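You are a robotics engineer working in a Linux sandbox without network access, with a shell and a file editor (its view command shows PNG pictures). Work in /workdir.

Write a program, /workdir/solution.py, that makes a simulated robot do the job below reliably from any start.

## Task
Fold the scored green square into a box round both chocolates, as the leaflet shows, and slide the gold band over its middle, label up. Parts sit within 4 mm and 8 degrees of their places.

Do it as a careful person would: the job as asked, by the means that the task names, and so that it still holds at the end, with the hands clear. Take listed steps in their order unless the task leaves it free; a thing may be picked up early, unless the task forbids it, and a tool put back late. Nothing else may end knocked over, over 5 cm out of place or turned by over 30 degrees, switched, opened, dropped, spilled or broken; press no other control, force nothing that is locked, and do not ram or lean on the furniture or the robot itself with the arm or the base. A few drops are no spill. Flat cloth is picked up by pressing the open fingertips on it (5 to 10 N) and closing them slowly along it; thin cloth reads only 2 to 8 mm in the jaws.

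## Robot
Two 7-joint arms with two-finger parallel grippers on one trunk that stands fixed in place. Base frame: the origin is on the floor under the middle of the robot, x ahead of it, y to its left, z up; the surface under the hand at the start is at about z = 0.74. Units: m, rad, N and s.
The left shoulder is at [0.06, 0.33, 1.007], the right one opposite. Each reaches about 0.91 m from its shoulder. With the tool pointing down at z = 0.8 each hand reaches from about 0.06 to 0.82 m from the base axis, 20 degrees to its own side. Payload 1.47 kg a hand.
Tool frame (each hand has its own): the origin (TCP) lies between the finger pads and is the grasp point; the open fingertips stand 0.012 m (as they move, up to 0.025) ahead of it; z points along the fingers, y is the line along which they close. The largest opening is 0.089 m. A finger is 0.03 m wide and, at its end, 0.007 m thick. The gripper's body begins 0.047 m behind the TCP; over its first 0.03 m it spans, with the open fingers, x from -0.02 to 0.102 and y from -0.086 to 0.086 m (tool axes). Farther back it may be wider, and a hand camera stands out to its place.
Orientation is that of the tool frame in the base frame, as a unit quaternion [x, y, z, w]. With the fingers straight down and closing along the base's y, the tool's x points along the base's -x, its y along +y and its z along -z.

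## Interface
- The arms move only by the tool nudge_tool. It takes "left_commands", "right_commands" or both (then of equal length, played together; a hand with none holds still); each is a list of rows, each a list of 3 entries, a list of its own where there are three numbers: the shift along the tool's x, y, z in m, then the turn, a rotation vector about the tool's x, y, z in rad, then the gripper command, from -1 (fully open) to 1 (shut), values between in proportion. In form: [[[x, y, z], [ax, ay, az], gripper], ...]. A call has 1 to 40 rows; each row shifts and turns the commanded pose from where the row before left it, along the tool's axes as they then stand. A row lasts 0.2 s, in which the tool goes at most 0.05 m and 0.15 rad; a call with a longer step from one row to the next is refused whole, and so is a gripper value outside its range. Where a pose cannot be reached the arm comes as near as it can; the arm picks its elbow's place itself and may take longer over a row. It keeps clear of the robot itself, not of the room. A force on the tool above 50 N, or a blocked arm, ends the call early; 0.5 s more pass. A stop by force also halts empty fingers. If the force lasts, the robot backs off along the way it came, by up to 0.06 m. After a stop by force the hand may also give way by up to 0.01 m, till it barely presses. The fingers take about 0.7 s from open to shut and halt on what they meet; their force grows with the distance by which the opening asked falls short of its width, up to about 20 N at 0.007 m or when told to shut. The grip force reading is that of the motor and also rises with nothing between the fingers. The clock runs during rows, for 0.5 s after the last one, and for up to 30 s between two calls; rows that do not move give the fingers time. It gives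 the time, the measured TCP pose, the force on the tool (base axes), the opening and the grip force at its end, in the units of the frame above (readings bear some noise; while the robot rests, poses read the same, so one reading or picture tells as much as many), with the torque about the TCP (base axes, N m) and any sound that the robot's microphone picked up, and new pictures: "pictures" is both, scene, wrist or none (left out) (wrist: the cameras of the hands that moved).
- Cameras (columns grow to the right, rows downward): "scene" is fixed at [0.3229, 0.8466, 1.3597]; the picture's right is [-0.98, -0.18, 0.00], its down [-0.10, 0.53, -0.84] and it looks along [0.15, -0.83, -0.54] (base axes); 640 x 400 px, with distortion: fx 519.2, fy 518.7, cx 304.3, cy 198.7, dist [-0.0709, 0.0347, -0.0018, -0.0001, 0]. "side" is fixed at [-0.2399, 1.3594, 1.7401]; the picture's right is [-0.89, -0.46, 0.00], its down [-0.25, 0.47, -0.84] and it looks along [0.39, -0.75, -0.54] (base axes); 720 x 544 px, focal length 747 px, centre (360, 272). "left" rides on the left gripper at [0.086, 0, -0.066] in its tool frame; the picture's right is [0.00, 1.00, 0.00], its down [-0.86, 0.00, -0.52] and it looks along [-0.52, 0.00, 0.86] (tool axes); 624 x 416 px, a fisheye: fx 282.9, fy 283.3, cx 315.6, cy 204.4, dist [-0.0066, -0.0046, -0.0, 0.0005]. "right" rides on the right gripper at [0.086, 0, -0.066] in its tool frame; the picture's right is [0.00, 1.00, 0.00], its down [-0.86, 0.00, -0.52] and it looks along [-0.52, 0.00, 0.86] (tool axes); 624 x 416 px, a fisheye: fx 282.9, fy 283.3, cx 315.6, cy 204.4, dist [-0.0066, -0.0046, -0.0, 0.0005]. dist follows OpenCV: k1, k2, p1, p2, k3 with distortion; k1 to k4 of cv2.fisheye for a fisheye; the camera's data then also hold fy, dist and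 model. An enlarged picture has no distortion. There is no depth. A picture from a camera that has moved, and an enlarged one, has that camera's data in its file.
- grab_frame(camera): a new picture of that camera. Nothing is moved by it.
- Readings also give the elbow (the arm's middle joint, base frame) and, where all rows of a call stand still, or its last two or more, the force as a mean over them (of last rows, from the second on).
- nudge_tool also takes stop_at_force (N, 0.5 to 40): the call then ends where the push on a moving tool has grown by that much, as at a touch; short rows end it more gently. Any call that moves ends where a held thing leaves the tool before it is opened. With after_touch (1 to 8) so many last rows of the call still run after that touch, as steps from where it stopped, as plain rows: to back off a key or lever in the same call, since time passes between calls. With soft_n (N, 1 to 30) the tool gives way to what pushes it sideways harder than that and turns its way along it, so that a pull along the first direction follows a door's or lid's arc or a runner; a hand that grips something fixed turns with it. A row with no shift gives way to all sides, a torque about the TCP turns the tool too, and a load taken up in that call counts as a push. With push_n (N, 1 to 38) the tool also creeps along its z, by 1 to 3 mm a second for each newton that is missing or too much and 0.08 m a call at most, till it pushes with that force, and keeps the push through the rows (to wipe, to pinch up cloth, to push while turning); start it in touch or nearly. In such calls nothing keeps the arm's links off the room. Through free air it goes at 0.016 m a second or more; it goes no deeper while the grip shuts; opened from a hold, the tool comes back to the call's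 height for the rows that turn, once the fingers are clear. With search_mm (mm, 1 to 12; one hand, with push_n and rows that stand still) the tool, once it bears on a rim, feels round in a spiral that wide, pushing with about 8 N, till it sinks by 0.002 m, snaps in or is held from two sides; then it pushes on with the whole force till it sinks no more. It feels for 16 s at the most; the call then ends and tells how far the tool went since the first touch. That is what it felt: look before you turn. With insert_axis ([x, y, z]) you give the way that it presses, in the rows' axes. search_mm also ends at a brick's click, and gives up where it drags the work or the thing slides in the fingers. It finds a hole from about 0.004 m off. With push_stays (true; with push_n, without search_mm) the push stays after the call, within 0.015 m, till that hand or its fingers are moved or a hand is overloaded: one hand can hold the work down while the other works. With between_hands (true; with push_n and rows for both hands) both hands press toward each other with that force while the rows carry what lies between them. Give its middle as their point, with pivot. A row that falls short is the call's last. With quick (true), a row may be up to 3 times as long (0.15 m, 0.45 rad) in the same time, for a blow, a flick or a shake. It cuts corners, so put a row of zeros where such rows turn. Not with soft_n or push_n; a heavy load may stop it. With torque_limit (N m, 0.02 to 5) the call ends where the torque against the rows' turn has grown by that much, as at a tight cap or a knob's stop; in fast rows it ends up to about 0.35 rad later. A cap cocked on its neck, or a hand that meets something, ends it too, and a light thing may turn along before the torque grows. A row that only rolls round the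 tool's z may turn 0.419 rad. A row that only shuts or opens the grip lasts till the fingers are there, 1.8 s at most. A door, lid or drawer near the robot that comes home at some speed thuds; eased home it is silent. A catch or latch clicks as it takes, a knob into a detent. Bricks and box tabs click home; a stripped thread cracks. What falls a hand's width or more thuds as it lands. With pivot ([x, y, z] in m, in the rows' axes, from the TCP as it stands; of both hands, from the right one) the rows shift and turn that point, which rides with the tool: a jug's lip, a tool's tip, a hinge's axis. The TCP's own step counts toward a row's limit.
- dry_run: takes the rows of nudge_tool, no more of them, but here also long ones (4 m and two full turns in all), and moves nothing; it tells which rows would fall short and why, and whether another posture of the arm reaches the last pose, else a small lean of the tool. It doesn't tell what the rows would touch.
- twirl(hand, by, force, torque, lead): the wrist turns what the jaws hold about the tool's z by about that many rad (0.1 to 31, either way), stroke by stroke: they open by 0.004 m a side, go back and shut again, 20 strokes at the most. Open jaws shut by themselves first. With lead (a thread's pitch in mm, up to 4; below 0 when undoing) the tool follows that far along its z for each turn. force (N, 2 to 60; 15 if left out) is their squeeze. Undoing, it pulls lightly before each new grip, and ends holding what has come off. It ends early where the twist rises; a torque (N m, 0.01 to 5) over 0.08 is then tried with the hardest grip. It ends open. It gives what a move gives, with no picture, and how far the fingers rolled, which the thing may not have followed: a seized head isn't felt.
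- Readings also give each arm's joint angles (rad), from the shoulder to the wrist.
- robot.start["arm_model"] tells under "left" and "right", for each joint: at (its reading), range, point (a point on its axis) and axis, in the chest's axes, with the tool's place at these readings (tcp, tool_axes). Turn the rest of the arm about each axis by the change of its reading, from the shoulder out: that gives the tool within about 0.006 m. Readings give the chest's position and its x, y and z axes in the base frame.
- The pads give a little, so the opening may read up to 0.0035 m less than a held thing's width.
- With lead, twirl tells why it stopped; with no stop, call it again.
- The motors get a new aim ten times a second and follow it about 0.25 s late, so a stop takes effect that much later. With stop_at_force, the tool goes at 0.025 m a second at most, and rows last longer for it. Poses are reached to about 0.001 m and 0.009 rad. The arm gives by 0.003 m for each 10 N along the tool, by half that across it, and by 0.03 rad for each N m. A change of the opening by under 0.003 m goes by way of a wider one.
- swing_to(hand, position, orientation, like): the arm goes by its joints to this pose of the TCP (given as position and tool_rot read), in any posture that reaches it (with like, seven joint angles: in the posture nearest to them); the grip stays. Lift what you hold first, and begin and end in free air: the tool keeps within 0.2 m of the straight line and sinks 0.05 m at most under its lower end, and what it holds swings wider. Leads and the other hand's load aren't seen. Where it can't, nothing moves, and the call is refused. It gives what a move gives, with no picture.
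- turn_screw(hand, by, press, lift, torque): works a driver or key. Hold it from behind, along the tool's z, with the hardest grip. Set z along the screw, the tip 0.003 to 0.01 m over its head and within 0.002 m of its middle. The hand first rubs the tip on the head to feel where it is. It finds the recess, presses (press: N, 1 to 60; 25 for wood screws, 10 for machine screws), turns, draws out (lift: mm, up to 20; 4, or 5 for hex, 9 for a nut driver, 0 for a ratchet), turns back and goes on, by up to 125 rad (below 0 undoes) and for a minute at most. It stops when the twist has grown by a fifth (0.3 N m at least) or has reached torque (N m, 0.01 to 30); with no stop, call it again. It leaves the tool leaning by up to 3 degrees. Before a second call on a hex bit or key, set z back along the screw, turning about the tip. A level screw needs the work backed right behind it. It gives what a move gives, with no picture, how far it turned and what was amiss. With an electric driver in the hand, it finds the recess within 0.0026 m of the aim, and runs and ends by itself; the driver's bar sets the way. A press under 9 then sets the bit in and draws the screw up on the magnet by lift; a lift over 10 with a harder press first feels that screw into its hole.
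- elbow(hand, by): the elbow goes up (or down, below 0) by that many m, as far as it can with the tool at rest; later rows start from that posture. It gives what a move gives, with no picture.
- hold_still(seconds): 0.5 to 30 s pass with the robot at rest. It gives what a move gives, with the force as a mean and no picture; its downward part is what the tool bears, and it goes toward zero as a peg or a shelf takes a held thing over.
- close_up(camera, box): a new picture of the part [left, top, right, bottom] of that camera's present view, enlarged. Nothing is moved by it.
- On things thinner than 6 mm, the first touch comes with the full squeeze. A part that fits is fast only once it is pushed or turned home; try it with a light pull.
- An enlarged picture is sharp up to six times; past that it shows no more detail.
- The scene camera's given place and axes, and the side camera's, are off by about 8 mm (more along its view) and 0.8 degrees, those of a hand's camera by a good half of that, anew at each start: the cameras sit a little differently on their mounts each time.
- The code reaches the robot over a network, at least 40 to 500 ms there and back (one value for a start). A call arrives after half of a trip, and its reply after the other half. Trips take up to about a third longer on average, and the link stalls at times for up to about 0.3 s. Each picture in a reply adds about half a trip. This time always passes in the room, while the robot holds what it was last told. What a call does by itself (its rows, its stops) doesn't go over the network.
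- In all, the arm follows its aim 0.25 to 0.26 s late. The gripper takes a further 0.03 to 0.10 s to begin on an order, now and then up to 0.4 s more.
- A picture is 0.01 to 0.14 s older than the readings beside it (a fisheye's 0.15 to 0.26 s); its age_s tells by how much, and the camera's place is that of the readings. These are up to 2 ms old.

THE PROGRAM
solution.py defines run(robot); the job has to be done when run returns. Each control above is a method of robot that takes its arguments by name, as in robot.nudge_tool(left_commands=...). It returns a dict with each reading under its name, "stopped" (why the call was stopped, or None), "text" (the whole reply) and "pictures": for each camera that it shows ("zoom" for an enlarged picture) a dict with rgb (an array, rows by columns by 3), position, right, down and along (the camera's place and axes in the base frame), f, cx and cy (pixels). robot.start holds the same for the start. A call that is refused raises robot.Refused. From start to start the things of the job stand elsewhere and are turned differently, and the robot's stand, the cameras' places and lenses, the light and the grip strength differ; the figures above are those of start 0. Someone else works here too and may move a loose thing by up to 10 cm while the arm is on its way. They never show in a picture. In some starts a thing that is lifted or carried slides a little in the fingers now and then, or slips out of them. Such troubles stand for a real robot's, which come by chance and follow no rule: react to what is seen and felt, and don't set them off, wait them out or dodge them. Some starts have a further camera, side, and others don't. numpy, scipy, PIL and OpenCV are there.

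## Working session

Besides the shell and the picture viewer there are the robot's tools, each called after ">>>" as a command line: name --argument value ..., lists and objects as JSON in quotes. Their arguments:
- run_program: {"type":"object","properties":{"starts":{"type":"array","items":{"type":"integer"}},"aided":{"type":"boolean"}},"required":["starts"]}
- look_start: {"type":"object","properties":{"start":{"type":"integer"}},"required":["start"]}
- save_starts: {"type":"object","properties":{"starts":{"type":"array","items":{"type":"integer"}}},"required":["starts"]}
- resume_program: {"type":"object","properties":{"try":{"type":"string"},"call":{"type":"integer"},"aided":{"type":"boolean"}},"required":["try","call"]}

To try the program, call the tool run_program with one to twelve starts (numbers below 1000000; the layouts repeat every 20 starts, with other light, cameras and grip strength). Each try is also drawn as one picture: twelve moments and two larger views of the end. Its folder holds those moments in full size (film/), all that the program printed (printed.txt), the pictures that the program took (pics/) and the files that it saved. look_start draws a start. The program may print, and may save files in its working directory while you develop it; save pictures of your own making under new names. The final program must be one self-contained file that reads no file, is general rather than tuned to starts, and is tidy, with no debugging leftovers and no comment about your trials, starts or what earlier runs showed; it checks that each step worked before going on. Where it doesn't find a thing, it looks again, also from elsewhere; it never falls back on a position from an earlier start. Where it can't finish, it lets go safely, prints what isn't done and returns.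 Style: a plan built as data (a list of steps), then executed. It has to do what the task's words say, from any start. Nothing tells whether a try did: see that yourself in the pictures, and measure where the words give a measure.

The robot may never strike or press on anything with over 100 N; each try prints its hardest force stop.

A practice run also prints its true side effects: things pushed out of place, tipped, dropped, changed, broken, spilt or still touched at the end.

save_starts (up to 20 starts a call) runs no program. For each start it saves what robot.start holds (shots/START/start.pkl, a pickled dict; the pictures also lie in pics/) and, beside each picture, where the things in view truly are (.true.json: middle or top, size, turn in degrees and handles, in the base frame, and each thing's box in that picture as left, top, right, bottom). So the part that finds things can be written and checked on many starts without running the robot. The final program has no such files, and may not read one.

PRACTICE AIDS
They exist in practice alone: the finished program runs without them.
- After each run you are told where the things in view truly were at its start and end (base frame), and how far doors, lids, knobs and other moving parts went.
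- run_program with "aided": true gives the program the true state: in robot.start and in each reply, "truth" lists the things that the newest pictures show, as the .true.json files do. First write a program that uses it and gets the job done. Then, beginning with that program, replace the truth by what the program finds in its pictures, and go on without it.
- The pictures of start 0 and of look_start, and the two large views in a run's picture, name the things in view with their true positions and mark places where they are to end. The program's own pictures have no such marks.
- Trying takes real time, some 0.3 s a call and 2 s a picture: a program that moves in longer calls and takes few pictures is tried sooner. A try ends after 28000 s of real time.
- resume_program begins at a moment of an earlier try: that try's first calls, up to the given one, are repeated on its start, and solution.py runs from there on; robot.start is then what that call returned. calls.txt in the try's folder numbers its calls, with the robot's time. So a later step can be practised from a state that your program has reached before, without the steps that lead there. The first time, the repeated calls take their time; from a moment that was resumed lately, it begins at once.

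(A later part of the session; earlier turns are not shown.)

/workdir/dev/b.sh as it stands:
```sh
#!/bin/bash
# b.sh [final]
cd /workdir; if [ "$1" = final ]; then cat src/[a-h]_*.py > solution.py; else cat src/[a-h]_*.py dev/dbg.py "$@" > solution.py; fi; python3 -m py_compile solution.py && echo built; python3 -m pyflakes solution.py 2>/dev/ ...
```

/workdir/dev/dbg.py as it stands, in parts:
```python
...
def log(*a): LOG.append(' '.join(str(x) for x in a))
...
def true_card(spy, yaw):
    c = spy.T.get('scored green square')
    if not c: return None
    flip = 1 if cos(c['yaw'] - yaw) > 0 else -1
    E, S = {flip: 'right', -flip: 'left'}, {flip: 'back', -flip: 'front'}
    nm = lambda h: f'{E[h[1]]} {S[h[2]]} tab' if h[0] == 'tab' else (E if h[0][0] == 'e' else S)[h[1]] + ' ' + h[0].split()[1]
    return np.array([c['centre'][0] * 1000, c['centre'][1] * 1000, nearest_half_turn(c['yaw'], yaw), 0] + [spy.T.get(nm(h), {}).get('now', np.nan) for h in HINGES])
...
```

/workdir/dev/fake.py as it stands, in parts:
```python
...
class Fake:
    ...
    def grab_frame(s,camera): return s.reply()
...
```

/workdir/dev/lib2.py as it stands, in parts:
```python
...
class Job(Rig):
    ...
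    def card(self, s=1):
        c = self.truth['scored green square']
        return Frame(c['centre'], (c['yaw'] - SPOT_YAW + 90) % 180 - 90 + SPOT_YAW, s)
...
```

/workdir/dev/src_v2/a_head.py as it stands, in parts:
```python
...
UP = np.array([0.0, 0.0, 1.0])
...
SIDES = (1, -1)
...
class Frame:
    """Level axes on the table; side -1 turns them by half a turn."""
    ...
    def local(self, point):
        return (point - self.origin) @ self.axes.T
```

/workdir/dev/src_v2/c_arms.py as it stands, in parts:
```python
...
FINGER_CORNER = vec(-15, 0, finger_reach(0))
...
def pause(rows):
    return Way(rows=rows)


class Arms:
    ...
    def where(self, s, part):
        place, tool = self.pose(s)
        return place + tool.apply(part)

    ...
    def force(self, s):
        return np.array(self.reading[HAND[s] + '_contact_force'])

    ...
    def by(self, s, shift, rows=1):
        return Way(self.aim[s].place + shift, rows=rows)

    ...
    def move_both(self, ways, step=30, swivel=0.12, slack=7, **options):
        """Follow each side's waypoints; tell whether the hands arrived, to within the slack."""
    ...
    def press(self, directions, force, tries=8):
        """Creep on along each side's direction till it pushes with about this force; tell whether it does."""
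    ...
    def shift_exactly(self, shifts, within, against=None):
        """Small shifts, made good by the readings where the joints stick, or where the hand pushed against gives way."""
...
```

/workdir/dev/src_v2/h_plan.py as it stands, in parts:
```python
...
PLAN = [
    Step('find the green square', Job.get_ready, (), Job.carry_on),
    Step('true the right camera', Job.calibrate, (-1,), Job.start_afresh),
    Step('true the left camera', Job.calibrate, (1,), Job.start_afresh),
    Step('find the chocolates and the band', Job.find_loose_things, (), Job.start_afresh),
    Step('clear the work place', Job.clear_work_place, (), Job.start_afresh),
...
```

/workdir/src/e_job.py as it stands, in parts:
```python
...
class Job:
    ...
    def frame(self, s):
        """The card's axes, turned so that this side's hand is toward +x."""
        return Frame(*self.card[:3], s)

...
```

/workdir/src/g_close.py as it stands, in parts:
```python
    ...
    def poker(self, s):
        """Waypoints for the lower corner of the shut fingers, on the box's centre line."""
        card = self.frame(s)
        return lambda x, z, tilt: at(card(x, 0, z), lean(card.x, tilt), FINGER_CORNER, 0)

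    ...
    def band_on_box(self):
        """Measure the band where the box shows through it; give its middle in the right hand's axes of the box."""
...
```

```bash
cd /workdir; cat dev/dbg.py; for s in 29 34 39 41; do echo == $s; tail -n 25 runs/039_start$s/log.txt | cut -c1-220; cat runs/039_start$s/printed.txt | tail -5; done; ls runs/039_start34
```

```text
# ---- debug wrapper (development only)
import pickle, time, traceback, sys
np.set_printoptions(precision=1, suppress=True, linewidth=200)
LOG, ELB, REC = [], [], []
def log(*a): LOG.append(' '.join(str(x) for x in a))
class Spy:
    def __init__(s, robot): s.robot, s.start, s.Refused, s.n, s.T, s.choc, s.t = robot, robot.start, robot.Refused, 0, {}, [], 0
    def __getattr__(s, k):
        def f(**kw):
            s.n += 1; r = getattr(s.robot, k)(**kw); s.t = r.get('t', s.t)
            t = r.get('truth')
            if t:
                t = t['things'] if isinstance(t, dict) else t
                s.T.update({x['name'].replace('scored green square ', ''): x for x in t})
                s.choc = [np.array(x['centre']) * 1000 for x in t if 'choc' in x['name']]
            if 'left_elbow' in r and k != 'grab_frame' and k != 'hold_still':
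                ELB.append(f"{s.n} {caller()[:30]:30s} " + ' '.join(f"{h[0]} {np.round(np.array(r[h + '_position']) * 1000).astype(int).tolist()} e{np.round(np.array(r[h + '_elbow']) * 1000).astype(int).tolist()} q{np.round(r[h + '_joint angles'], 1).tolist()}" for h in ('left', 'right')).replace(', ', ','))
            if r.get('stopped'): log('    stop', s.n, caller(), r['stopped'][:70])
            return r
        return f
def caller():
    return '<'.join(f.name for f in traceback.extract_stack()[::-1] if f.name not in ('f', 'caller', 'move', 'move_both', 'travel', 'w', '<lambda>', 'wrapped'))[:48]
def true_card(spy, yaw):
    c = spy.T.get('scored green square')
    if not c: return None
    flip = 1 if cos(c['yaw'] - yaw) > 0 else -1
    E, S = {flip: 'right', -flip: 'left'}, {flip: 'back', -flip: 'front'}
    nm = lambda h: f'{E[h[1]]} {S[h[2]]} tab' if h[0] == 'tab' else (E if h[0][0] == 'e' else S)[h[1]] + ' ' + h[0].split()[1]
    return np.array([c['centre'][0] * 1000, c['centre'][1] * 1000, nearest_half_turn(c['yaw'], yaw), 0] + [spy.T.get(nm(h), {}).get('now', np.nan) for h in HINGES])
def fmt(x): return ' '.join('%3.0f' % v + (' |' if i in (3, 5, 7, 9) else '') for i, v in enumerate(x[4:]))
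def hook(cls, name, after):
    old = getattr(cls, name)
    def w(self, *a, **k):
        r = old(self, *a, **k)
        try: after(self, r, *a, **k)
        except Exception as e: log('hook error', name, e)
        return r
    setattr(cls, name, w)
def after_look(j, r, *a, **k):
    t = true_card(SPY, j.card[2]); F = np.round([j.arms.force(s) for s in SIDES]).astype(int).tolist()
    log(f'  {SPY.n:3d} {caller()[11:].replace("look<", "")[:22]:22s} {fmt(j.card)} @{j.card[:3]} F{F}'.replace(', ', ','))
    if t is not None: log(f'      {"true":22s} {fmt(t)} d{j.card[:3] - t[:3]}', 'choc', [j.frame(1).local(c)[:2].round().astype(int).tolist() for c in SPY.choc if j.in_box(c)])
def after_choc(e, r, *a, **k):
    if 'search' in caller(): return
    log('    choc', r[0], '%.2f' % r[1], 'err', min((r[0] - c for c in SPY.choc), key=np.linalg.norm) if SPY.choc else '')
def after_band(e, r, *a, **k):
    if 'search' in caller(): return
    b = SPY.T.get('gold paper band')
    log('    band', r[0], '%.2f' % r[1], *(('err', r[0][:3] - np.array(b['centre']) * 1000, '%.1f' % nearest_half_turn(r[0][3] - b['yaw'], 0), 'tilt', b['tilt']) if b else ()))
hook(Job, 'look', after_look); hook(Eyes, 'track_chocolate', after_choc); hook(Eyes, 'track_band', after_band)
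hook(Arms, 'squeeze', lambda a, r, s, *x: log('    squeeze', s, r, 'ask %.1f w %.1f f %.1f' % (a.aim[s].width, a.width(s), a.grip_force(s))))
hook(Job, 'calibrate', lambda j, r, s: log('    mount', s, j.eyes.mount[s].round(2).tolist(), j.card[:3]))
hook(Job, 'find_loose_things', lambda j, r: log('    loose', j.loose, j.band))
hook(Job, 'band_on_box', lambda j, r: log('    band on box', r))
hook(Arms, 'shift_exactly', lambda a, r, *x, **k: log('    shifted', [a.pose(s)[0] for s in x[0]]))
hook(Arms, 'press', lambda a, r, d, f, *x: r or log('    PRESS short', caller(), f, [a.force(s) for s in d]))
hook(Arms, 'move_both', lambda a, r, w, *x, **k: r or a.reading['stopped'] or log('    SHORT', SPY.n, caller(), [(a.pose(s)[0], a.reading[HAND[s] + '_joint angles']) for s in w], ''))
def tag(a, r, s): r.call = SPY.n
hook(Arms, 'photo', tag)
def rec(name):
    def after(e, r, photos, *a, **k):
        if caller().count('search') < (2 if 'search' in name else 1):
            REC.append(dict(n=SPY.n, name=name, photos=[(p.call, p.other_hand) for p in photos], args=[x for x in a if not callable(x)], mount=dict(e.mount), r=r, T=dict(SPY.T), choc=SPY.choc))
    hook(Eyes, name, after)
for nm in ('track_card', 'track_chocolate', 'track_band', 'search_card', 'search_chocolates', 'search_band'): rec(nm)
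hook(Job, 'push_band', lambda j, r, *w: log('    slide', caller()[5:].split('<')[0], j.frame(-1).local(j.arms.pose(-1)[0] - j.arms.pose(1)[0] + j.frame(-1).origin), '%.1f' % r, j.arms.force(-1), 'left', j.arms.pose(1)[0], j.arms.force(1)))
hook(Eyes, 'bare_share', lambda e, r, *a: log('    bare %.2f' % r))
_attempt, _run, _print = attempt, run, print
def print(*a): log('!!', *a); _print(SPY.n, *a)
def attempt(job, step):
    log(f'== {step.name} (call {SPY.n}, {SPY.t:.0f} s)'); return _attempt(job, step)
def run(robot):
    global SPY
    SPY = Spy(robot)
    try: _run(SPY)
    except Exception: log(traceback.format_exc()); raise
    finally:
        open('log.txt', 'w').write('\n'.join(LOG) + '\n'); open('elbows.txt', 'w').write('\n'.join(ELB) + '\n'); pickle.dump(REC, open('rec.pkl', 'wb'))
== 29
  562 band_on_box<finish<att  90  90  90  90 |  96  98 |  85  85 |  91  91 |  85  85 @[419.6 317.1 104.9] F[[0,0,0],[0,0,0]]
      true                    90  90  90  90 |  96  96 |  81  81 |  91  91 |  87  83 d[ 0.6  0.1 -0.1] choc [[-20, 2], [21, -1]]
    band [419.8 315.1 756.7 102.3  -0.8   0.1] 0.87 err [ 0.8  0.1 -1.3] -0.7 tilt 0
    band on box [ 2.  -0.3 16.7]
    shifted [array([409.3, 356.5, 794.5]), array([431.5, 271.6, 794.3])]
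    band [418.7 318.5 756.7 103.   -1.    0. ] 0.86 err [ 0.7  0.5 -1.3] 0.0 tilt 0
  579 band_on_box<finish<att  90  90  90  90 |  95  93 |  85  85 |  91  91 |  85  85 @[418.1 320.6 105. ] F[[0,0,0],[1,1,0]]
      true                    90  90  90  90 |  94  91 |  83  87 |  91  91 |  88  83 d[ 0.1 -0.4 -0. ] choc [[-21, 2], [22, -1]]
    band [418.7 318.5 756.5 103.2  -0.9   0.1] 0.86 err [ 0.7  0.5 -1.5] 0.2 tilt 0
    band on box [ 2.1  0.1 16.5]
    SHORT 581 finish<attempt<attempt<run<run<<module><_run_cod [(array([448. , 113.2, 924.8]), [0.679, 0.293, -0.03, 1.96, 1.054, 0.855, -1.89])] 
!! square the ends and check the box: the right hand did not get through (out of reach)
    band [419.2 318.5 757.1 103.4  -1.    0.1] 0.79 err [ 1.2  0.5 -0.9] 0.4 tilt 0
  585 band_on_box<finish<att  90  90  90  90 |  91  92 |  85  85 |  90  91 |  85  85 @[419.  320.1 105.2] F[[0,0,0],[-1,0,-1]]
      true                    90  90  90  90 |  94  91 |  83  87 |  91  91 |  88  83 d[ 1.  -0.9  0.2] choc [[-20, 2], [23, 0]]
    band [419.2 318.4 757.  103.5  -0.9   0.1] 0.79 err [ 1.2  0.4 -1. ] 0.5 tilt 0
    band on box [ 1.6 -0.3 17. ]
    PRESS short square_the_ends<finish<attempt<attempt<run<run<< 3 [array([ 0.9, -1.8,  3.1]), array([-0.1,  0.7,  4.3])]
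    shifted [array([408.7, 361. , 793.6]), array([429.3, 280.5, 794. ])]
    band [418.4 318.2 756.6 103.2  -0.6   0.2] 0.87 err [ 0.4  0.2 -1.4] -0.8 tilt 0
  606 band_on_box<finish<att  90  90  90  90 |  90  93 |  85  85 |  90  91 |  85  85 @[418.2 320.2 105.4] F[[-1,0,1],[0,0,0]]
      true                    90  90  90  90 |  90  91 |  88  87 |  91  91 |  87  83 d[ 0.2  0.2 -0.6] choc [[-20, 2], [22, -1]]
    band [418.4 318.2 756.8 103.   -0.4   0.4] 0.87 err [ 0.4  0.2 -1.2] -1.0 tilt 0
    band on box [ 2.  -0.3 16.8]
!! The box is folded round both chocolates, with the band on its middle.
558 square the ends and check the box: the walls do not stand square
581 square the ends and check the box: the right hand did not get through (out of reach)
608 The box is folded round both chocolates, with the band on its middle.
== 34
  520 band_on_box<centre_ban  90  90  90  90 |  95  94 |  83  83 |  89  90 |  85  85 @[417.6 310.1 102.8] F[[-1,-1,2],[2,3,3]]
      true                   111 110 111 110 |  94  96 |  84  82 |  92  92 |  88  84 d[ 0.6  0.1 -0.2] choc [[22, 1], [-23, 0]]
    band [417.4 309.9 757.1 102.1   1.   -0.5] 0.91 err [ 0.4 -1.1 -0.9] -0.9 tilt 2
    band on box [ 0.1 -0.3 17.1]
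    slide se_band [65.1 -0.1 -5.5] -0.9 [1.3 1.2 3.1] left [405.8 357.8 773.7] [-0.1 -1.1  1.4]
    band [417.  312.1 757.2 101.9   1.3  -0.4] 0.90 err [ 1.   0.1 -1.8] -1.1 tilt 3
  527 band_on_box<centre_ban  90  90  90  90 |  94  94 |  83  83 |  91  91 |  85  85 @[417.7 310.8 103. ] F[[0,0,0],[0,0,0]]
      true                   111 110 111 110 |  94  96 |  84  82 |  92  92 |  87  82 d[ 0.7  0.8 -1. ] choc [[21, 1], [-22, 0]]
    band [416.9 312.3 757.2 102.2   1.2  -0.3] 0.90 err [ 0.9  0.3 -1.8] -0.8 tilt 3
    band on box [-1.7 -0.4 17.2]
== let go of the box (call 527, 928 s)
== square the ends and check the box (call 530, 937 s)
    band [417.2 310.7 756.6 102.5   1.   -0.9] 0.82 err [ 0.2 -0.3 -1.4] -0.5 tilt 0
  534 band_on_box<finish<att  90  90  90  90 |  95  96 |  83  83 |  91  91 |  85  85 @[417.6 309.6 103.1] F[[-1,0,0],[0,0,0]]
      true                    90  90  90  90 |  94  96 |  83  81 |  91  91 |  87  83 d[ 0.6 -0.4 -0.9] choc [[22, 1], [-22, 0]]
    band [417.1 311.  756.4 102.8   0.7  -0.5] 0.82 err [ 0.1  0.  -1.6] -0.2 tilt 0
    band on box [-1.5 -0.2 16.4]
    shifted [array([406.4, 350.6, 794.1]), array([427.6, 264.8, 794.1])]
    SHORT 549 square_the_ends<finish<attempt<attempt<run<run<< [(array([389.7, 425.9, 860. ]), [-0.52, 0.03, -0.178, 2.443, 0.747, 1.211, -2.505]), (array([440.6, 191.6, 852.8]), [0.757, 0.543, 0.045, 1.81, 1.185, 0.679,
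    band [416.2 314.6 756.7 102.7   0.5  -0.8] 0.86 err [ 0.2 -0.4 -1.3] -0.3 tilt 0
  553 band_on_box<finish<att  90  90  90  90 |  94  94 |  85  85 |  91  91 |  85  85 @[416.6 313.8 103.6] F[[0,0,0],[0,-1,0]]
      true                    90  90  90  90 |  95  92 |  82  86 |  91  91 |  88  83 d[ 0.6 -0.2 -0.4] choc [[21, 2], [-22, 0]]
    band [416.1 314.7 756.9 103.1   0.4  -0.6] 0.86 err [ 0.1 -0.3 -1.1] 0.1 tilt 0
    band on box [-1.  -0.3 16.9]
!! The box is folded round both chocolates, with the band on its middle.
555 The box is folded round both chocolates, with the band on its middle.
== 39
      true                   107 110 107 110 |  94  96 |  84  82 |  92  92 |  88  84 d[ 0.5 -0.1 -0.5] choc [[22, -1], [-22, 0]]
    band [423.  309.1 758.6 102.7   0.4  -0.2] 0.93 err [ 1.  -0.9 -0.4] -0.3 tilt 2
    band on box [-0.   0.5 18.6]
    slide se_band [67.1  0.5 -3.2] 1.6 [ 1.2 -1.4  4.1] left [409.9 357.6 772. ] [ 0.2  1.2 -0.4]
    slide se_band [67.1  0.5 -3.2] -0.2 [-0.2  0.2  3.8] left [409.9 357.4 772. ] [-1.3  0.3  0.6]
    slide se_band [67.1  0.4 -3.1] -0.8 [0.  0.8 4.1] left [409.9 357.3 771.9] [-0.5  0.2  0.6]
    band [422.2 311.1 758.1 102.6   1.1   0.2] 0.91 err [ 0.2  0.1 -0.9] -0.4 tilt 2
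  497 band_on_box<centre_ban  90  90  90  90 |  95  93 |  83  83 |  90  90 |  85  85 @[422.2 309.1 103.6] F[[-1,0,0],[-1,0,0]]
      true                   107 110 107 110 |  94  96 |  83  81 |  92  92 |  87  82 d[ 0.2  0.1 -0.4] choc [[22, -1], [-23, 0]]
    band [422.3 310.9 758.1 102.6   1.4  -0.4] 0.91 err [ 0.3 -0.1 -0.9] -0.4 tilt 2
    band on box [-1.6  0.5 18.1]
== let go of the box (call 497, 919 s)
== square the ends and check the box (call 500, 929 s)
    band [422.4 310.3 756.8 102.4   1.8   0.1] 0.84 err [ 0.4 -0.7 -1.2] -0.6 tilt 0
  504 band_on_box<finish<att  90  90  90  90 |  95  97 |  83  83 |  91  91 |  85  85 @[422.3 308.9 103.5] F[[0,1,0],[2,0,1]]
      true                    90  90  90  90 |  95  96 |  83  81 |  91  91 |  87  83 d[ 0.3 -0.1 -0.5] choc [[22, -1], [-23, 0]]
    band [422.4 310.3 756.8 102.3   1.9   0.2] 0.84 err [ 0.4 -0.7 -1.2] -0.7 tilt 0
    band on box [-1.3  0.4 16.8]
    shifted [array([413.1, 350.1, 794.7]), array([433.5, 264.3, 794.3])]
    band [421.9 313.3 756.9 102.5   1.1   0.3] 0.87 err [ 0.9 -0.7 -1.1] -0.5 tilt 0
  519 band_on_box<finish<att  90  90  90  90 |  94  93 |  85  85 |  91  91 |  85  85 @[421.9 312.7 103.6] F[[1,0,0],[-1,-1,0]]
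      true                    90  90  90  90 |  93  91 |  84  86 |  91  91 |  88  83 d[ 0.9 -0.3 -0.4] choc [[23, -1], [-22, 0]]
    band [421.9 313.5 756.8 102.6   0.7   0.3] 0.87 err [ 0.9 -0.5 -1.2] -0.4 tilt 0
    band on box [-0.8  0.1 16.8]
!! The box is folded round both chocolates, with the band on its middle.
521 The box is folded round both chocolates, with the band on its middle.
== 41
== square the ends and check the box (call 485, 842 s)
    band [414.3 307.4 756.7 103.2   1.4   0.1] 0.83 err [ 0.3 -0.6 -1.3] 0.2 tilt 0
  489 band_on_box<finish<att  90  90  90  90 |  95  97 |  83  83 |  90  91 |  85  85 @[415.1 306.1 103.9] F[[1,0,1],[0,0,0]]
      true                    90  90  90  90 |  95  96 |  83  81 |  91  91 |  87  83 d[ 0.1  0.1 -0.1] choc [[-22, 0], [23, 1]]
    band [414.3 307.6 756.6 103.4   1.5   0.1] 0.83 err [ 0.3 -0.4 -1.4] 0.4 tilt 0
    band on box [-1.7 -0.4 16.6]
    shifted [array([404.7, 346.3, 793.3]), array([424.8, 259.5, 789.6])]
    band [413.3 312.  756.8 102.8   1.4  -0.1] 0.87 err [ 0.3 -1.  -1.2] -0.2 tilt 0
  506 band_on_box<finish<att  90  90  90  90 |  95  97 |  85  85 |  91  91 |  85  85 @[412.7 313.2 103.4] F[[0,0,0],[0,0,0]]
      true                    90  89  90  90 |  96  96 |  82  81 |  91  91 |  87  83 d[-0.3 -0.8 -0.6] choc [[-22, 0], [23, 1]]
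    band [413.3 312.  756.8 102.9   1.4  -0. ] 0.87 err [ 0.3 -1.  -1.2] -0.1 tilt 0
    band on box [ 1.3  0.2 16.8]
!! square the ends and check the box: the walls do not stand square
    band [413.2 311.9 756.7 102.8   1.3   0.1] 0.87 err [ 0.2 -1.1 -1.3] -0.2 tilt 0
  510 band_on_box<finish<att  90  90  90  90 |  96  97 |  85  85 |  91  90 |  85  85 @[412.6 313.1 103.5] F[[0,1,0],[0,0,0]]
      true                    90  89  90  90 |  96  96 |  82  81 |  91  91 |  87  83 d[-0.4 -0.9 -0.5] choc [[-22, 0], [23, 0]]
    band [413.2 312.  756.7 102.8   1.2   0.1] 0.87 err [ 0.2 -1.  -1.3] -0.2 tilt 0
    band on box [ 1.2  0.3 16.7]
    shifted [array([402.9, 353.2, 794.3]), array([422.7, 266.6, 794.3])]
    band [413.3 315.1 756.5 103.4   1.2   0.1] 0.87 err [ 0.3 -0.9 -1.5] 0.4 tilt 0
  527 band_on_box<finish<att  90  90  90  90 |  93  91 |  85  85 |  90  92 |  85  85 @[413.2 316.7 103.8] F[[-1,-1,0],[-1,0,0]]
      true                    90  90  90  90 |  91  90 |  86  88 |  91  91 |  88  83 d[ 0.2 -0.3 -0.2] choc [[-21, 0], [22, 1]]
    band [413.4 315.1 756.5 103.    1.1  -0.3] 0.87 err [ 0.4 -0.9 -1.5] -0.0 tilt 0
    band on box [ 1.6 -0.2 16.5]
!! The box is folded round both chocolates, with the band on its middle.
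506 square the ends and check the box: the walls do not stand square
529 The box is folded round both chocolates, with the band on its middle.
calls.txt
elbows.txt
film
film.png
log.txt
pics
printed.txt
rec.pkl
solution.py
```

```bash
cd /workdir; for r in 036 037 038 039; do for d in runs/${r}_start*; do echo "$d $(sed -n '/== square the ends/,$p' $d/log.txt | grep -A1 'band_on_box<finish' | grep -v '^--' | awk -F'|' '{printf "%s[%s]", (NR%2?"  m":"t"), $2}' | tr -s ' ')"; done; done; grep -n "shift_exactly({s: out\|UP for s in SIDES" runs/03[6789]_start*/solution.py | awk -F: '{print substr($1,6,3), $3, $4}' | sort | uniq
```

```text
runs/036_start20 
runs/036_start21  m[ 94 96 ]t[ 94 96 ] m[ 92 93 ]t[ 92 90 ]
runs/036_start22 
runs/036_start23  m[ 96 95 ]t[ 94 95 ] m[ 94 92 ]t[ 93 90 ]
runs/036_start25 
runs/036_start26 
runs/037_start26  m[ 96 96 ]t[ 94 96 ] m[ 93 93 ]t[ 92 91 ]
runs/037_start27  m[ 96 94 ]t[ 96 96 ] m[ 93 93 ]t[ 92 92 ]
runs/037_start30  m[ 95 95 ]t[ 95 96 ] m[ 96 96 ]t[ 96 94 ] m[ 96 96 ]t[ 96 94 ] m[ 93 95 ]t[ 92 93 ]
runs/037_start31  m[ 96 96 ]t[ 95 96 ] m[ 95 95 ]t[ 94 93 ]
runs/037_start33 
runs/037_start40  m[ 97 96 ]t[ 95 95 ] m[ 93 94 ]t[ 93 92 ]
runs/037_start42  m[ 94 95 ]t[ 94 96 ] m[ 94 94 ]t[ 93 93 ]
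runs/037_start45  m[ 96 95 ]t[ 94 96 ] m[ 96 97 ]t[ 94 96 ] m[ 96 97 ]t[ 94 96 ] m[ 96 94 ]t[ 94 93 ]
runs/038_start24  m[ 96 97 ]t[ 94 96 ] m[ 94 94 ]t[ 93 91 ]
runs/038_start28  m[ 93 97 ]t[ 94 96 ] m[ 91 93 ]t[ 91 91 ]
runs/038_start32  m[ 96 95 ]t[ 95 95 ] m[ 93 93 ]t[ 92 92 ]
runs/038_start33  m[ 93 96 ]t[ 92 96 ] m[ 92 91 ]t[ 91 89 ]
runs/038_start35  m[ 92 95 ]t[ 92 96 ] m[ 91 93 ]t[ 90 91 ]
runs/038_start36  m[ 96 96 ]t[ 95 96 ] m[ 91 92 ]t[ 91 90 ]
runs/038_start37  m[ 96 96 ]t[ 96 96 ] m[ 94 93 ]t[ 94 92 ]
runs/038_start38  m[ 98 96 ]t[ 96 96 ] m[ 94 93 ]t[ 92 91 ]
runs/039_start29  m[ 92 96 ]t[ 93 96 ] m[ 96 97 ]t[ 96 96 ] m[ 96 98 ]t[ 96 96 ] m[ 95 93 ]t[ 94 91 ] m[ 91 92 ]t[ 94 91 ] m[ 90 93 ]t[ 90 91 ]
runs/039_start34  m[ 95 96 ]t[ 94 96 ] m[ 94 94 ]t[ 95 92 ]
runs/039_start39  m[ 95 97 ]t[ 95 96 ] m[ 94 93 ]t[ 93 91 ]
runs/039_start41  m[ 95 97 ]t[ 95 96 ] m[ 95 97 ]t[ 96 96 ] m[ 96 97 ]t[ 96 96 ] m[ 93 91 ]t[ 91 90 ]
036         arms.press({s  -UP for s in SIDES}, 2.5)
036         arms.shift_exactly({s  out[s] * 1.5 for s in SIDES}, 0.4)
037         arms.press({s  -UP for s in SIDES}, 2.5)
037         arms.shift_exactly({s  out[s] * 1.5 for s in SIDES}, 0.4)
038         arms.press({s  -UP for s in SIDES}, 3)
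038         arms.shift_exactly({s  out[s] * 1.9 for s in SIDES}, 0.4)
039         arms.press({s  -UP for s in SIDES}, 3)
039         arms.shift_exactly({s  out[s] * 1.9 for s in SIDES}, 0.4)
```

```bash
cd /workdir; sed -n '534,556p' runs/039_start34/calls.txt | cut -c1-200; grep -E '^(53[5-9]|54[0-9]) ' runs/039_start34/elbows.txt | cut -c1-220
```

```text
534 940.0 s grab_frame
535 944.0 s nudge_tool
536 945.6 s nudge_tool
537 946.9 s nudge_tool
538 948.3 s nudge_tool
539 949.7 s nudge_tool
540 951.1 s nudge_tool
541 952.5 s nudge_tool
542 953.9 s nudge_tool
543 955.5 s nudge_tool
544 957.0 s nudge_tool
545 958.4 s nudge_tool
546 959.9 s nudge_tool
547 961.3 s nudge_tool
548 962.7 s nudge_tool
549 964.1 s nudge_tool
550 965.2 s hold_still
551 965.4 s grab_frame
552 966.6 s hold_still
553 966.7 s grab_frame
554 970.6 s nudge_tool
555 972.3 s nudge_tool
535 square_the_ends<finish<attempt l [406,353,818] e[120,358,1297] q[-0.4,0.0,-0.0,2.6,0.9,1.0,-2.5] r [430,263,810] e[206,-143,1184] q[0.9,0.8,0.0,1.6,1.1,0.6,-1.8]
536 square_the_ends<finish<attempt l [407,353,799] e[133,364,1292] q[-0.4,0.1,-0.0,2.6,1.0,0.9,-2.6] r [428,264,795] e[213,-140,1178] q[0.9,0.8,0.0,1.6,1.1,0.6,-1.8]
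537 press<square_the_ends<finish<a l [407,353,800] e[134,364,1291] q[-0.4,0.1,-0.0,2.6,1.0,0.9,-2.6] r [428,264,794] e[213,-140,1178] q[0.9,0.8,0.0,1.6,1.1,0.6,-1.8]
538 press<square_the_ends<finish<a l [407,353,799] e[136,363,1292] q[-0.4,0.1,-0.0,2.6,1.0,0.9,-2.6] r [428,264,794] e[213,-140,1178] q[0.9,0.8,0.0,1.6,1.1,0.6,-1.8]
539 press<square_the_ends<finish<a l [406,354,797] e[138,364,1294] q[-0.4,0.1,-0.0,2.6,1.0,0.9,-2.6] r [428,264,794] e[213,-140,1178] q[0.9,0.8,0.0,1.6,1.1,0.6,-1.8]
540 press<square_the_ends<finish<a l [405,353,796] e[138,367,1291] q[-0.4,0.1,-0.0,2.6,1.0,0.9,-2.6] r [427,264,794] e[213,-140,1178] q[0.9,0.8,0.0,1.6,1.1,0.6,-1.8]
541 press<square_the_ends<finish<a l [406,352,795] e[140,368,1293] q[-0.4,0.1,-0.0,2.6,1.0,0.9,-2.6] r [428,264,794] e[213,-139,1177] q[0.9,0.8,0.0,1.6,1.1,0.6,-1.8]
542 press<square_the_ends<finish<a l [406,352,795] e[140,368,1293] q[-0.4,0.1,-0.0,2.6,1.0,0.9,-2.6] r [428,264,794] e[213,-139,1177] q[0.9,0.8,0.0,1.6,1.1,0.6,-1.8]
543 square_the_ends<finish<attempt l [408,349,795] e[138,365,1293] q[-0.4,0.1,-0.0,2.6,1.0,0.9,-2.6] r [428,267,794] e[211,-137,1176] q[0.9,0.8,0.0,1.6,1.1,0.6,-1.8]
544 shift_exactly<square_the_ends< l [408,350,795] e[138,365,1293] q[-0.4,0.1,-0.0,2.6,1.0,0.9,-2.6] r [428,267,794] e[213,-139,1174] q[0.9,0.8,0.0,1.6,1.1,0.6,-1.8]
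545 shift_exactly<square_the_ends< l [407,351,794] e[140,366,1290] q[-0.4,0.1,-0.0,2.6,1.0,0.9,-2.6] r [428,266,794] e[212,-137,1176] q[0.9,0.8,0.0,1.6,1.1,0.6,-1.8]
546 shift_exactly<square_the_ends< l [407,351,794] e[140,366,1290] q[-0.4,0.1,-0.0,2.6,1.0,0.9,-2.6] r [428,265,794] e[214,-138,1179] q[0.9,0.8,0.0,1.6,1.1,0.6,-1.8]
547 shift_exactly<square_the_ends< l [406,351,794] e[140,366,1290] q[-0.4,0.1,-0.0,2.6,1.0,0.9,-2.6] r [428,265,794] e[214,-138,1179] q[0.9,0.8,0.0,1.6,1.1,0.6,-1.8]
548 square_the_ends<finish<attempt l [408,350,807] e[128,362,1295] q[-0.4,0.1,-0.0,2.6,1.0,0.9,-2.5] r [427,264,804] e[211,-142,1183] q[0.9,0.8,0.0,1.6,1.1,0.6,-1.8]
549 square_the_ends<finish<attempt l [390,426,860] e[106,368,1298] q[-0.5,0.0,-0.2,2.4,0.7,1.2,-2.5] r [441,192,853] e[200,-194,1232] q[0.8,0.5,0.0,1.8,1.2,0.7,-1.9]
```

```bash
cd /workdir; cat > dev/sq.py <<'EOF'

def peek(j, tag):
    SPY.grab_frame(camera='left')
    t = true_card(SPY, j.card[2]); b = SPY.T.get('gold paper band')
    F = Frame(*t[:3]); a = j.arms
    log(f'  SQ {tag:8s} y {t[1]:.1f} walls {t[8]:.1f} {t[9]:.1f} pts {t[10]:.1f} {t[11]:.1f} band {F.local(np.array(b["centre"]) * 1000)[0]:.1f}',
        'tips', [F.local(a.where(s, FINGER_CORNER)) for s in SIDES], 'F', [np.round(a.force(s) @ F.axes.T, 1) for s in SIDES])
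def sq(self, x, push, back, force):
    arms, tips = self.arms, {s: self.poker(s) for s in SIDES}
    out = {s: self.frame(s).x for s in SIDES}
    log('  SQ ---', x, push, back, force)
    arms.move_both({s: [tips[s](70, 80, 42), tips[s](x, 45, 42)] for s in SIDES})
    peek(self, 'above')
    arms.move_both({s: [tips[s](x, 28.5, 42)] for s in SIDES}, step=4, stop_at_force=8)
    peek(self, 'down')
    arms.press({s: -UP for s in SIDES}, force)
    peek(self, 'pressed')
    arms.move_both({s: [arms.by(s, -out[s] * push), pause(2)] for s in SIDES}, step=1.5)
    peek(self, 'pushed')
    arms.shift_exactly({s: out[s] * back for s in SIDES}, 0.4)
    peek(self, 'back')
    arms.move_both({s: [arms.by(s, UP * 12)] for s in SIDES}, step=3)
    peek(self, 'up')
    arms.move_both({s: [tips[s](110, 90, 45)] for s in SIDES})
def finish2(self):
    self.band_on_box()
    for v in ((38, 4, 1.9, 3), (35, 4, 2.5, 3), (35, 4, 2.5, 3), (35, 4, 3.2, 3), (35, 4, 4.5, 3), (35, 6, 2.5, 3)):
        sq(self, *v)
        self.folds |= {('end wall', s): 92.5 for s in SIDES} | {('end point', s): 85 for s in SIDES}
        self.band_on_box()
PLAN[-1] = PLAN[-1]._replace(action=finish2)
EOF
dev/b.sh dev/sq.py
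```

```text
built
```

>>> run_program --starts '[34,41]' --aided true

```text
start 34: the program ran to its end; ended at 1144 s after 712 calls; force stops 0; side effects: none; picture: runs/040_start34/film.png
truly, at the start (base frame, m): scored green square middle [0.368, 0.345, 0.741], turned 88.0 degrees; gold paper band middle [0.52, 0.029, 0.761], turned -110.0 degrees; round chocolate middle [0.407, 0.2, 0.749], turned -81.0 degrees; round chocolate middle [0.474, 0.206, 0.749], turned -50.0 degrees; swap trimmings board middle [0.387, -0.001, 0.743], turned -102.0 degrees; scored green square right point middle [0.371, 0.426, 0.749], turned to 16.0 degrees (shut 90.0, open 0.0); scored green square right front tab middle [0.408, 0.399, 0.746], turned to 22.0 degrees (shut 90.0, open 0.0); scored green square right wall middle [0.37, 0.403, 0.743], turned to 8.9 degrees (shut 90.0, open 0.0); scored green square right back tab middle [0.331, 0.401, 0.746], turned to 22.0 degrees (shut 90.0, open 0.0); scored green square front point middle [0.441, 0.342, 0.751], turned to 16.0 degrees (shut 86.0, open 0.0); scored green square front wall middle [0.413, 0.343, 0.743], turned to 9.0 degrees (shut 90.0, open 0.0); scored green square back point middle [0.295, 0.347, 0.751], turned to 16.0 degrees (shut 90.0, open 0.0); scored green square back wall middle [0.322, 0.346, 0.743], turned to 9.0 degrees (shut 90.0, open 0.0); scored green square left point middle [0.365, 0.264, 0.749], turned to 16.0 degrees (shut 90.0, open 0.0); scored green square left front tab middle [0.404, 0.288, 0.746], turned to 22.0 degrees (shut 90.0, open 0.0); scored green square left wall middle [0.366, 0.287, 0.743], turned to 8.9 degrees (shut 90.0, open 0.0)
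truly, at the end (base frame, m): scored green square middle [0.418, 0.319, 0.742], turned 104.0 degrees; gold paper band middle [0.417, 0.319, 0.758], turned -76.0 degrees; round chocolate middle [0.414, 0.338, 0.751], turned -52.0 degrees; round chocolate middle [0.422, 0.297, 0.751], turned -24.0 degrees; scored green square left point middle [0.427, 0.283, 0.773], turned to 64.6 degrees (shut 90.0, open 0.0); scored green square right point middle [0.41, 0.351, 0.768], turned to 85.6 degrees (shut 90.0, open 0.0); scored green square right wall middle [0.407, 0.362, 0.755], turned to 92.1 degrees (shut 90.0, open 0.0); scored green square left wall middle [0.429, 0.274, 0.755], turned to 84.8 degrees (shut 90.0, open 0.0); scored green square left front tab middle [0.456, 0.29, 0.753], turned to 89.8 degrees (shut 90.0, open 0.0); scored green square right front tab middle [0.438, 0.361, 0.752], turned to 89.6 degrees (shut 90.0, open 0.0); scored green square left back tab middle [0.397, 0.275, 0.753], turned to 90.0 degrees (shut 90.0, open 0.0); scored green square right back tab middle [0.379, 0.346, 0.752], turned to 89.8 degrees (shut 90.0, open 0.0); scored green square front point middle [0.434, 0.323, 0.771], turned to 83.0 degrees (shut 86.0, open 0.0); scored green square back point middle [0.402, 0.315, 0.77], turned to 87.5 degrees (shut 90.0, open 0.0); scored green square front wall middle [0.449, 0.327, 0.755], turned to 90.9 degrees (shut 90.0, open 0.0); scored green square back wall middle [0.387, 0.311, 0.755], turned to 91.0 degrees (shut 90.0, open 0.0)
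truly, parts that move: scored green square right point turns from 90 (shut) to 0 (open) degrees: 16 at the start, 16 to 109 on the way, 85.6 at the end; scored green square right front tab turns from 90 (shut) to 0 (open) degrees: 22 at the start, 22 to 138.5 on the way, 89.6 at the end; scored green square right wall turns from 90 (shut) to 0 (open) degrees: 8.9 at the start, 2.5 to 96.6 on the way, 92.1 at the end; scored green square right back tab turns from 90 (shut) to 0 (open) degrees: 22 at the start, 22 to 147.5 on the way, 89.8 at the end; scored green square front point turns from 86 (shut) to 0 (open) degrees: 16 at the start, -2.6 to 88 on the way, 83 at the end; scored green square front wall turns from 90 (shut) to 0 (open) degrees: 9 at the start, 0 to 128.4 on the way, 90.9 at the end; scored green square back point turns from 90 (shut) to 0 (open) degrees: 16 at the start, -10.4 to 90.6 on the way, 87.5 at the end; scored green square back wall turns from 90 (shut) to 0 (open) degrees: 9 at the start, 0 to 136.3 on the way, 91 at the end
290 lay in the first chocolate: the chocolate moved while the hand came down
712 The box is folded round both chocolates, with the band on its middle.

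start 41: the program ran to its end; ended at 1093 s after 701 calls; force stops 0; side effects: none; picture: runs/040_start41/film.png
truly, at the start (base frame, m): scored green square middle [0.492, 0.241, 0.741], turned -19.0 degrees; gold paper band middle [0.38, -0.011, 0.764], turned 38.0 degrees; round chocolate middle [0.441, -0.102, 0.755], turned 80.0 degrees; round chocolate middle [0.56, 0.046, 0.749], turned 96.0 degrees; scored green square back point middle [0.516, 0.31, 0.751], turned to 16.0 degrees (shut 90.0, open 0.0); scored green square left back tab middle [0.453, 0.296, 0.746], turned to 22.0 degrees (shut 90.0, open 0.0); scored green square back wall middle [0.507, 0.284, 0.743], turned to 9.0 degrees (shut 90.0, open 0.0); scored green square left point middle [0.416, 0.268, 0.749], turned to 16.0 degrees (shut 90.0, open 0.0); swap trimmings board middle [0.418, -0.092, 0.743], turned -96.0 degrees; scored green square left wall middle [0.437, 0.26, 0.743], turned to 8.9 degrees (shut 90.0, open 0.0); scored green square right back tab middle [0.557, 0.259, 0.746], turned to 22.0 degrees (shut 90.0, open 0.0); scored green square left front tab middle [0.427, 0.223, 0.746], turned to 22.0 degrees (shut 90.0, open 0.0); scored green square right wall middle [0.547, 0.221, 0.743], turned to 8.9 degrees (shut 90.0, open 0.0); scored green square right point middle [0.568, 0.214, 0.749], turned to 16.0 degrees (shut 90.0, open 0.0); scored green square front wall middle [0.477, 0.198, 0.743], turned to 9.0 degrees (shut 90.0, open 0.0); scored green square front point middle [0.468, 0.172, 0.751], turned to 16.0 degrees (shut 86.0, open 0.0)
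truly, at the end (base frame, m): scored green square middle [0.417, 0.315, 0.742], turned -77.0 degrees; gold paper band middle [0.417, 0.315, 0.758], turned 101.0 degrees; round chocolate middle [0.411, 0.335, 0.751], turned 82.0 degrees; round chocolate middle [0.42, 0.295, 0.751], turned 114.0 degrees; scored green square right point middle [0.424, 0.282, 0.768], turned to 89.5 degrees (shut 90.0, open 0.0); scored green square left point middle [0.409, 0.349, 0.768], turned to 89.0 degrees (shut 90.0, open 0.0); scored green square right wall middle [0.427, 0.271, 0.755], turned to 88.2 degrees (shut 90.0, open 0.0); scored green square left wall middle [0.407, 0.36, 0.755], turned to 88.7 degrees (shut 90.0, open 0.0); scored green square right front tab middle [0.395, 0.273, 0.753], turned to 89.8 degrees (shut 90.0, open 0.0); scored green square right back tab middle [0.454, 0.286, 0.753], turned to 89.8 degrees (shut 90.0, open 0.0); scored green square left back tab middle [0.439, 0.358, 0.753], turned to 89.8 degrees (shut 90.0, open 0.0); scored green square left front tab middle [0.379, 0.344, 0.753], turned to 89.7 degrees (shut 90.0, open 0.0); scored green square front point middle [0.401, 0.312, 0.77], turned to 87.5 degrees (shut 86.0, open 0.0); scored green square back point middle [0.433, 0.319, 0.771], turned to 82.9 degrees (shut 90.0, open 0.0); scored green square front wall middle [0.386, 0.308, 0.755], turned to 91.0 degrees (shut 90.0, open 0.0); scored green square back wall middle [0.448, 0.322, 0.755], turned to 91.0 degrees (shut 90.0, open 0.0)
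truly, parts that move: scored green square back point turns from 90 (shut) to 0 (open) degrees: 16 at the start, -9 to 87.9 on the way, 82.9 at the end; scored green square left back tab turns from 90 (shut) to 0 (open) degrees: 22 at the start, 22 to 146.9 on the way, 89.8 at the end; scored green square back wall turns from 90 (shut) to 0 (open) degrees: 9 at the start, 0 to 135.3 on the way, 91 at the end; scored green square left point turns from 90 (shut) to 0 (open) degrees: 16 at the start, 16 to 112.9 on the way, 89 at the end; scored green square left wall turns from 90 (shut) to 0 (open) degrees: 8.9 at the start, 0.1 to 96.6 on the way, 88.7 at the end; scored green square right back tab turns from 90 (shut) to 0 (open) degrees: 22 at the start, 22 to 146.7 on the way, 89.8 at the end; scored green square left front tab turns from 90 (shut) to 0 (open) degrees: 22 at the start, 22 to 143.3 on the way, 89.7 at the end; scored green square right wall turns from 90 (shut) to 0 (open) degrees: 8.9 at the start, 3.3 to 96.3 on the way, 88.2 at the end
264 lay in the first chocolate: the chocolate slipped out of the fingers
701 The box is folded round both chocolates, with the band on its middle.
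```

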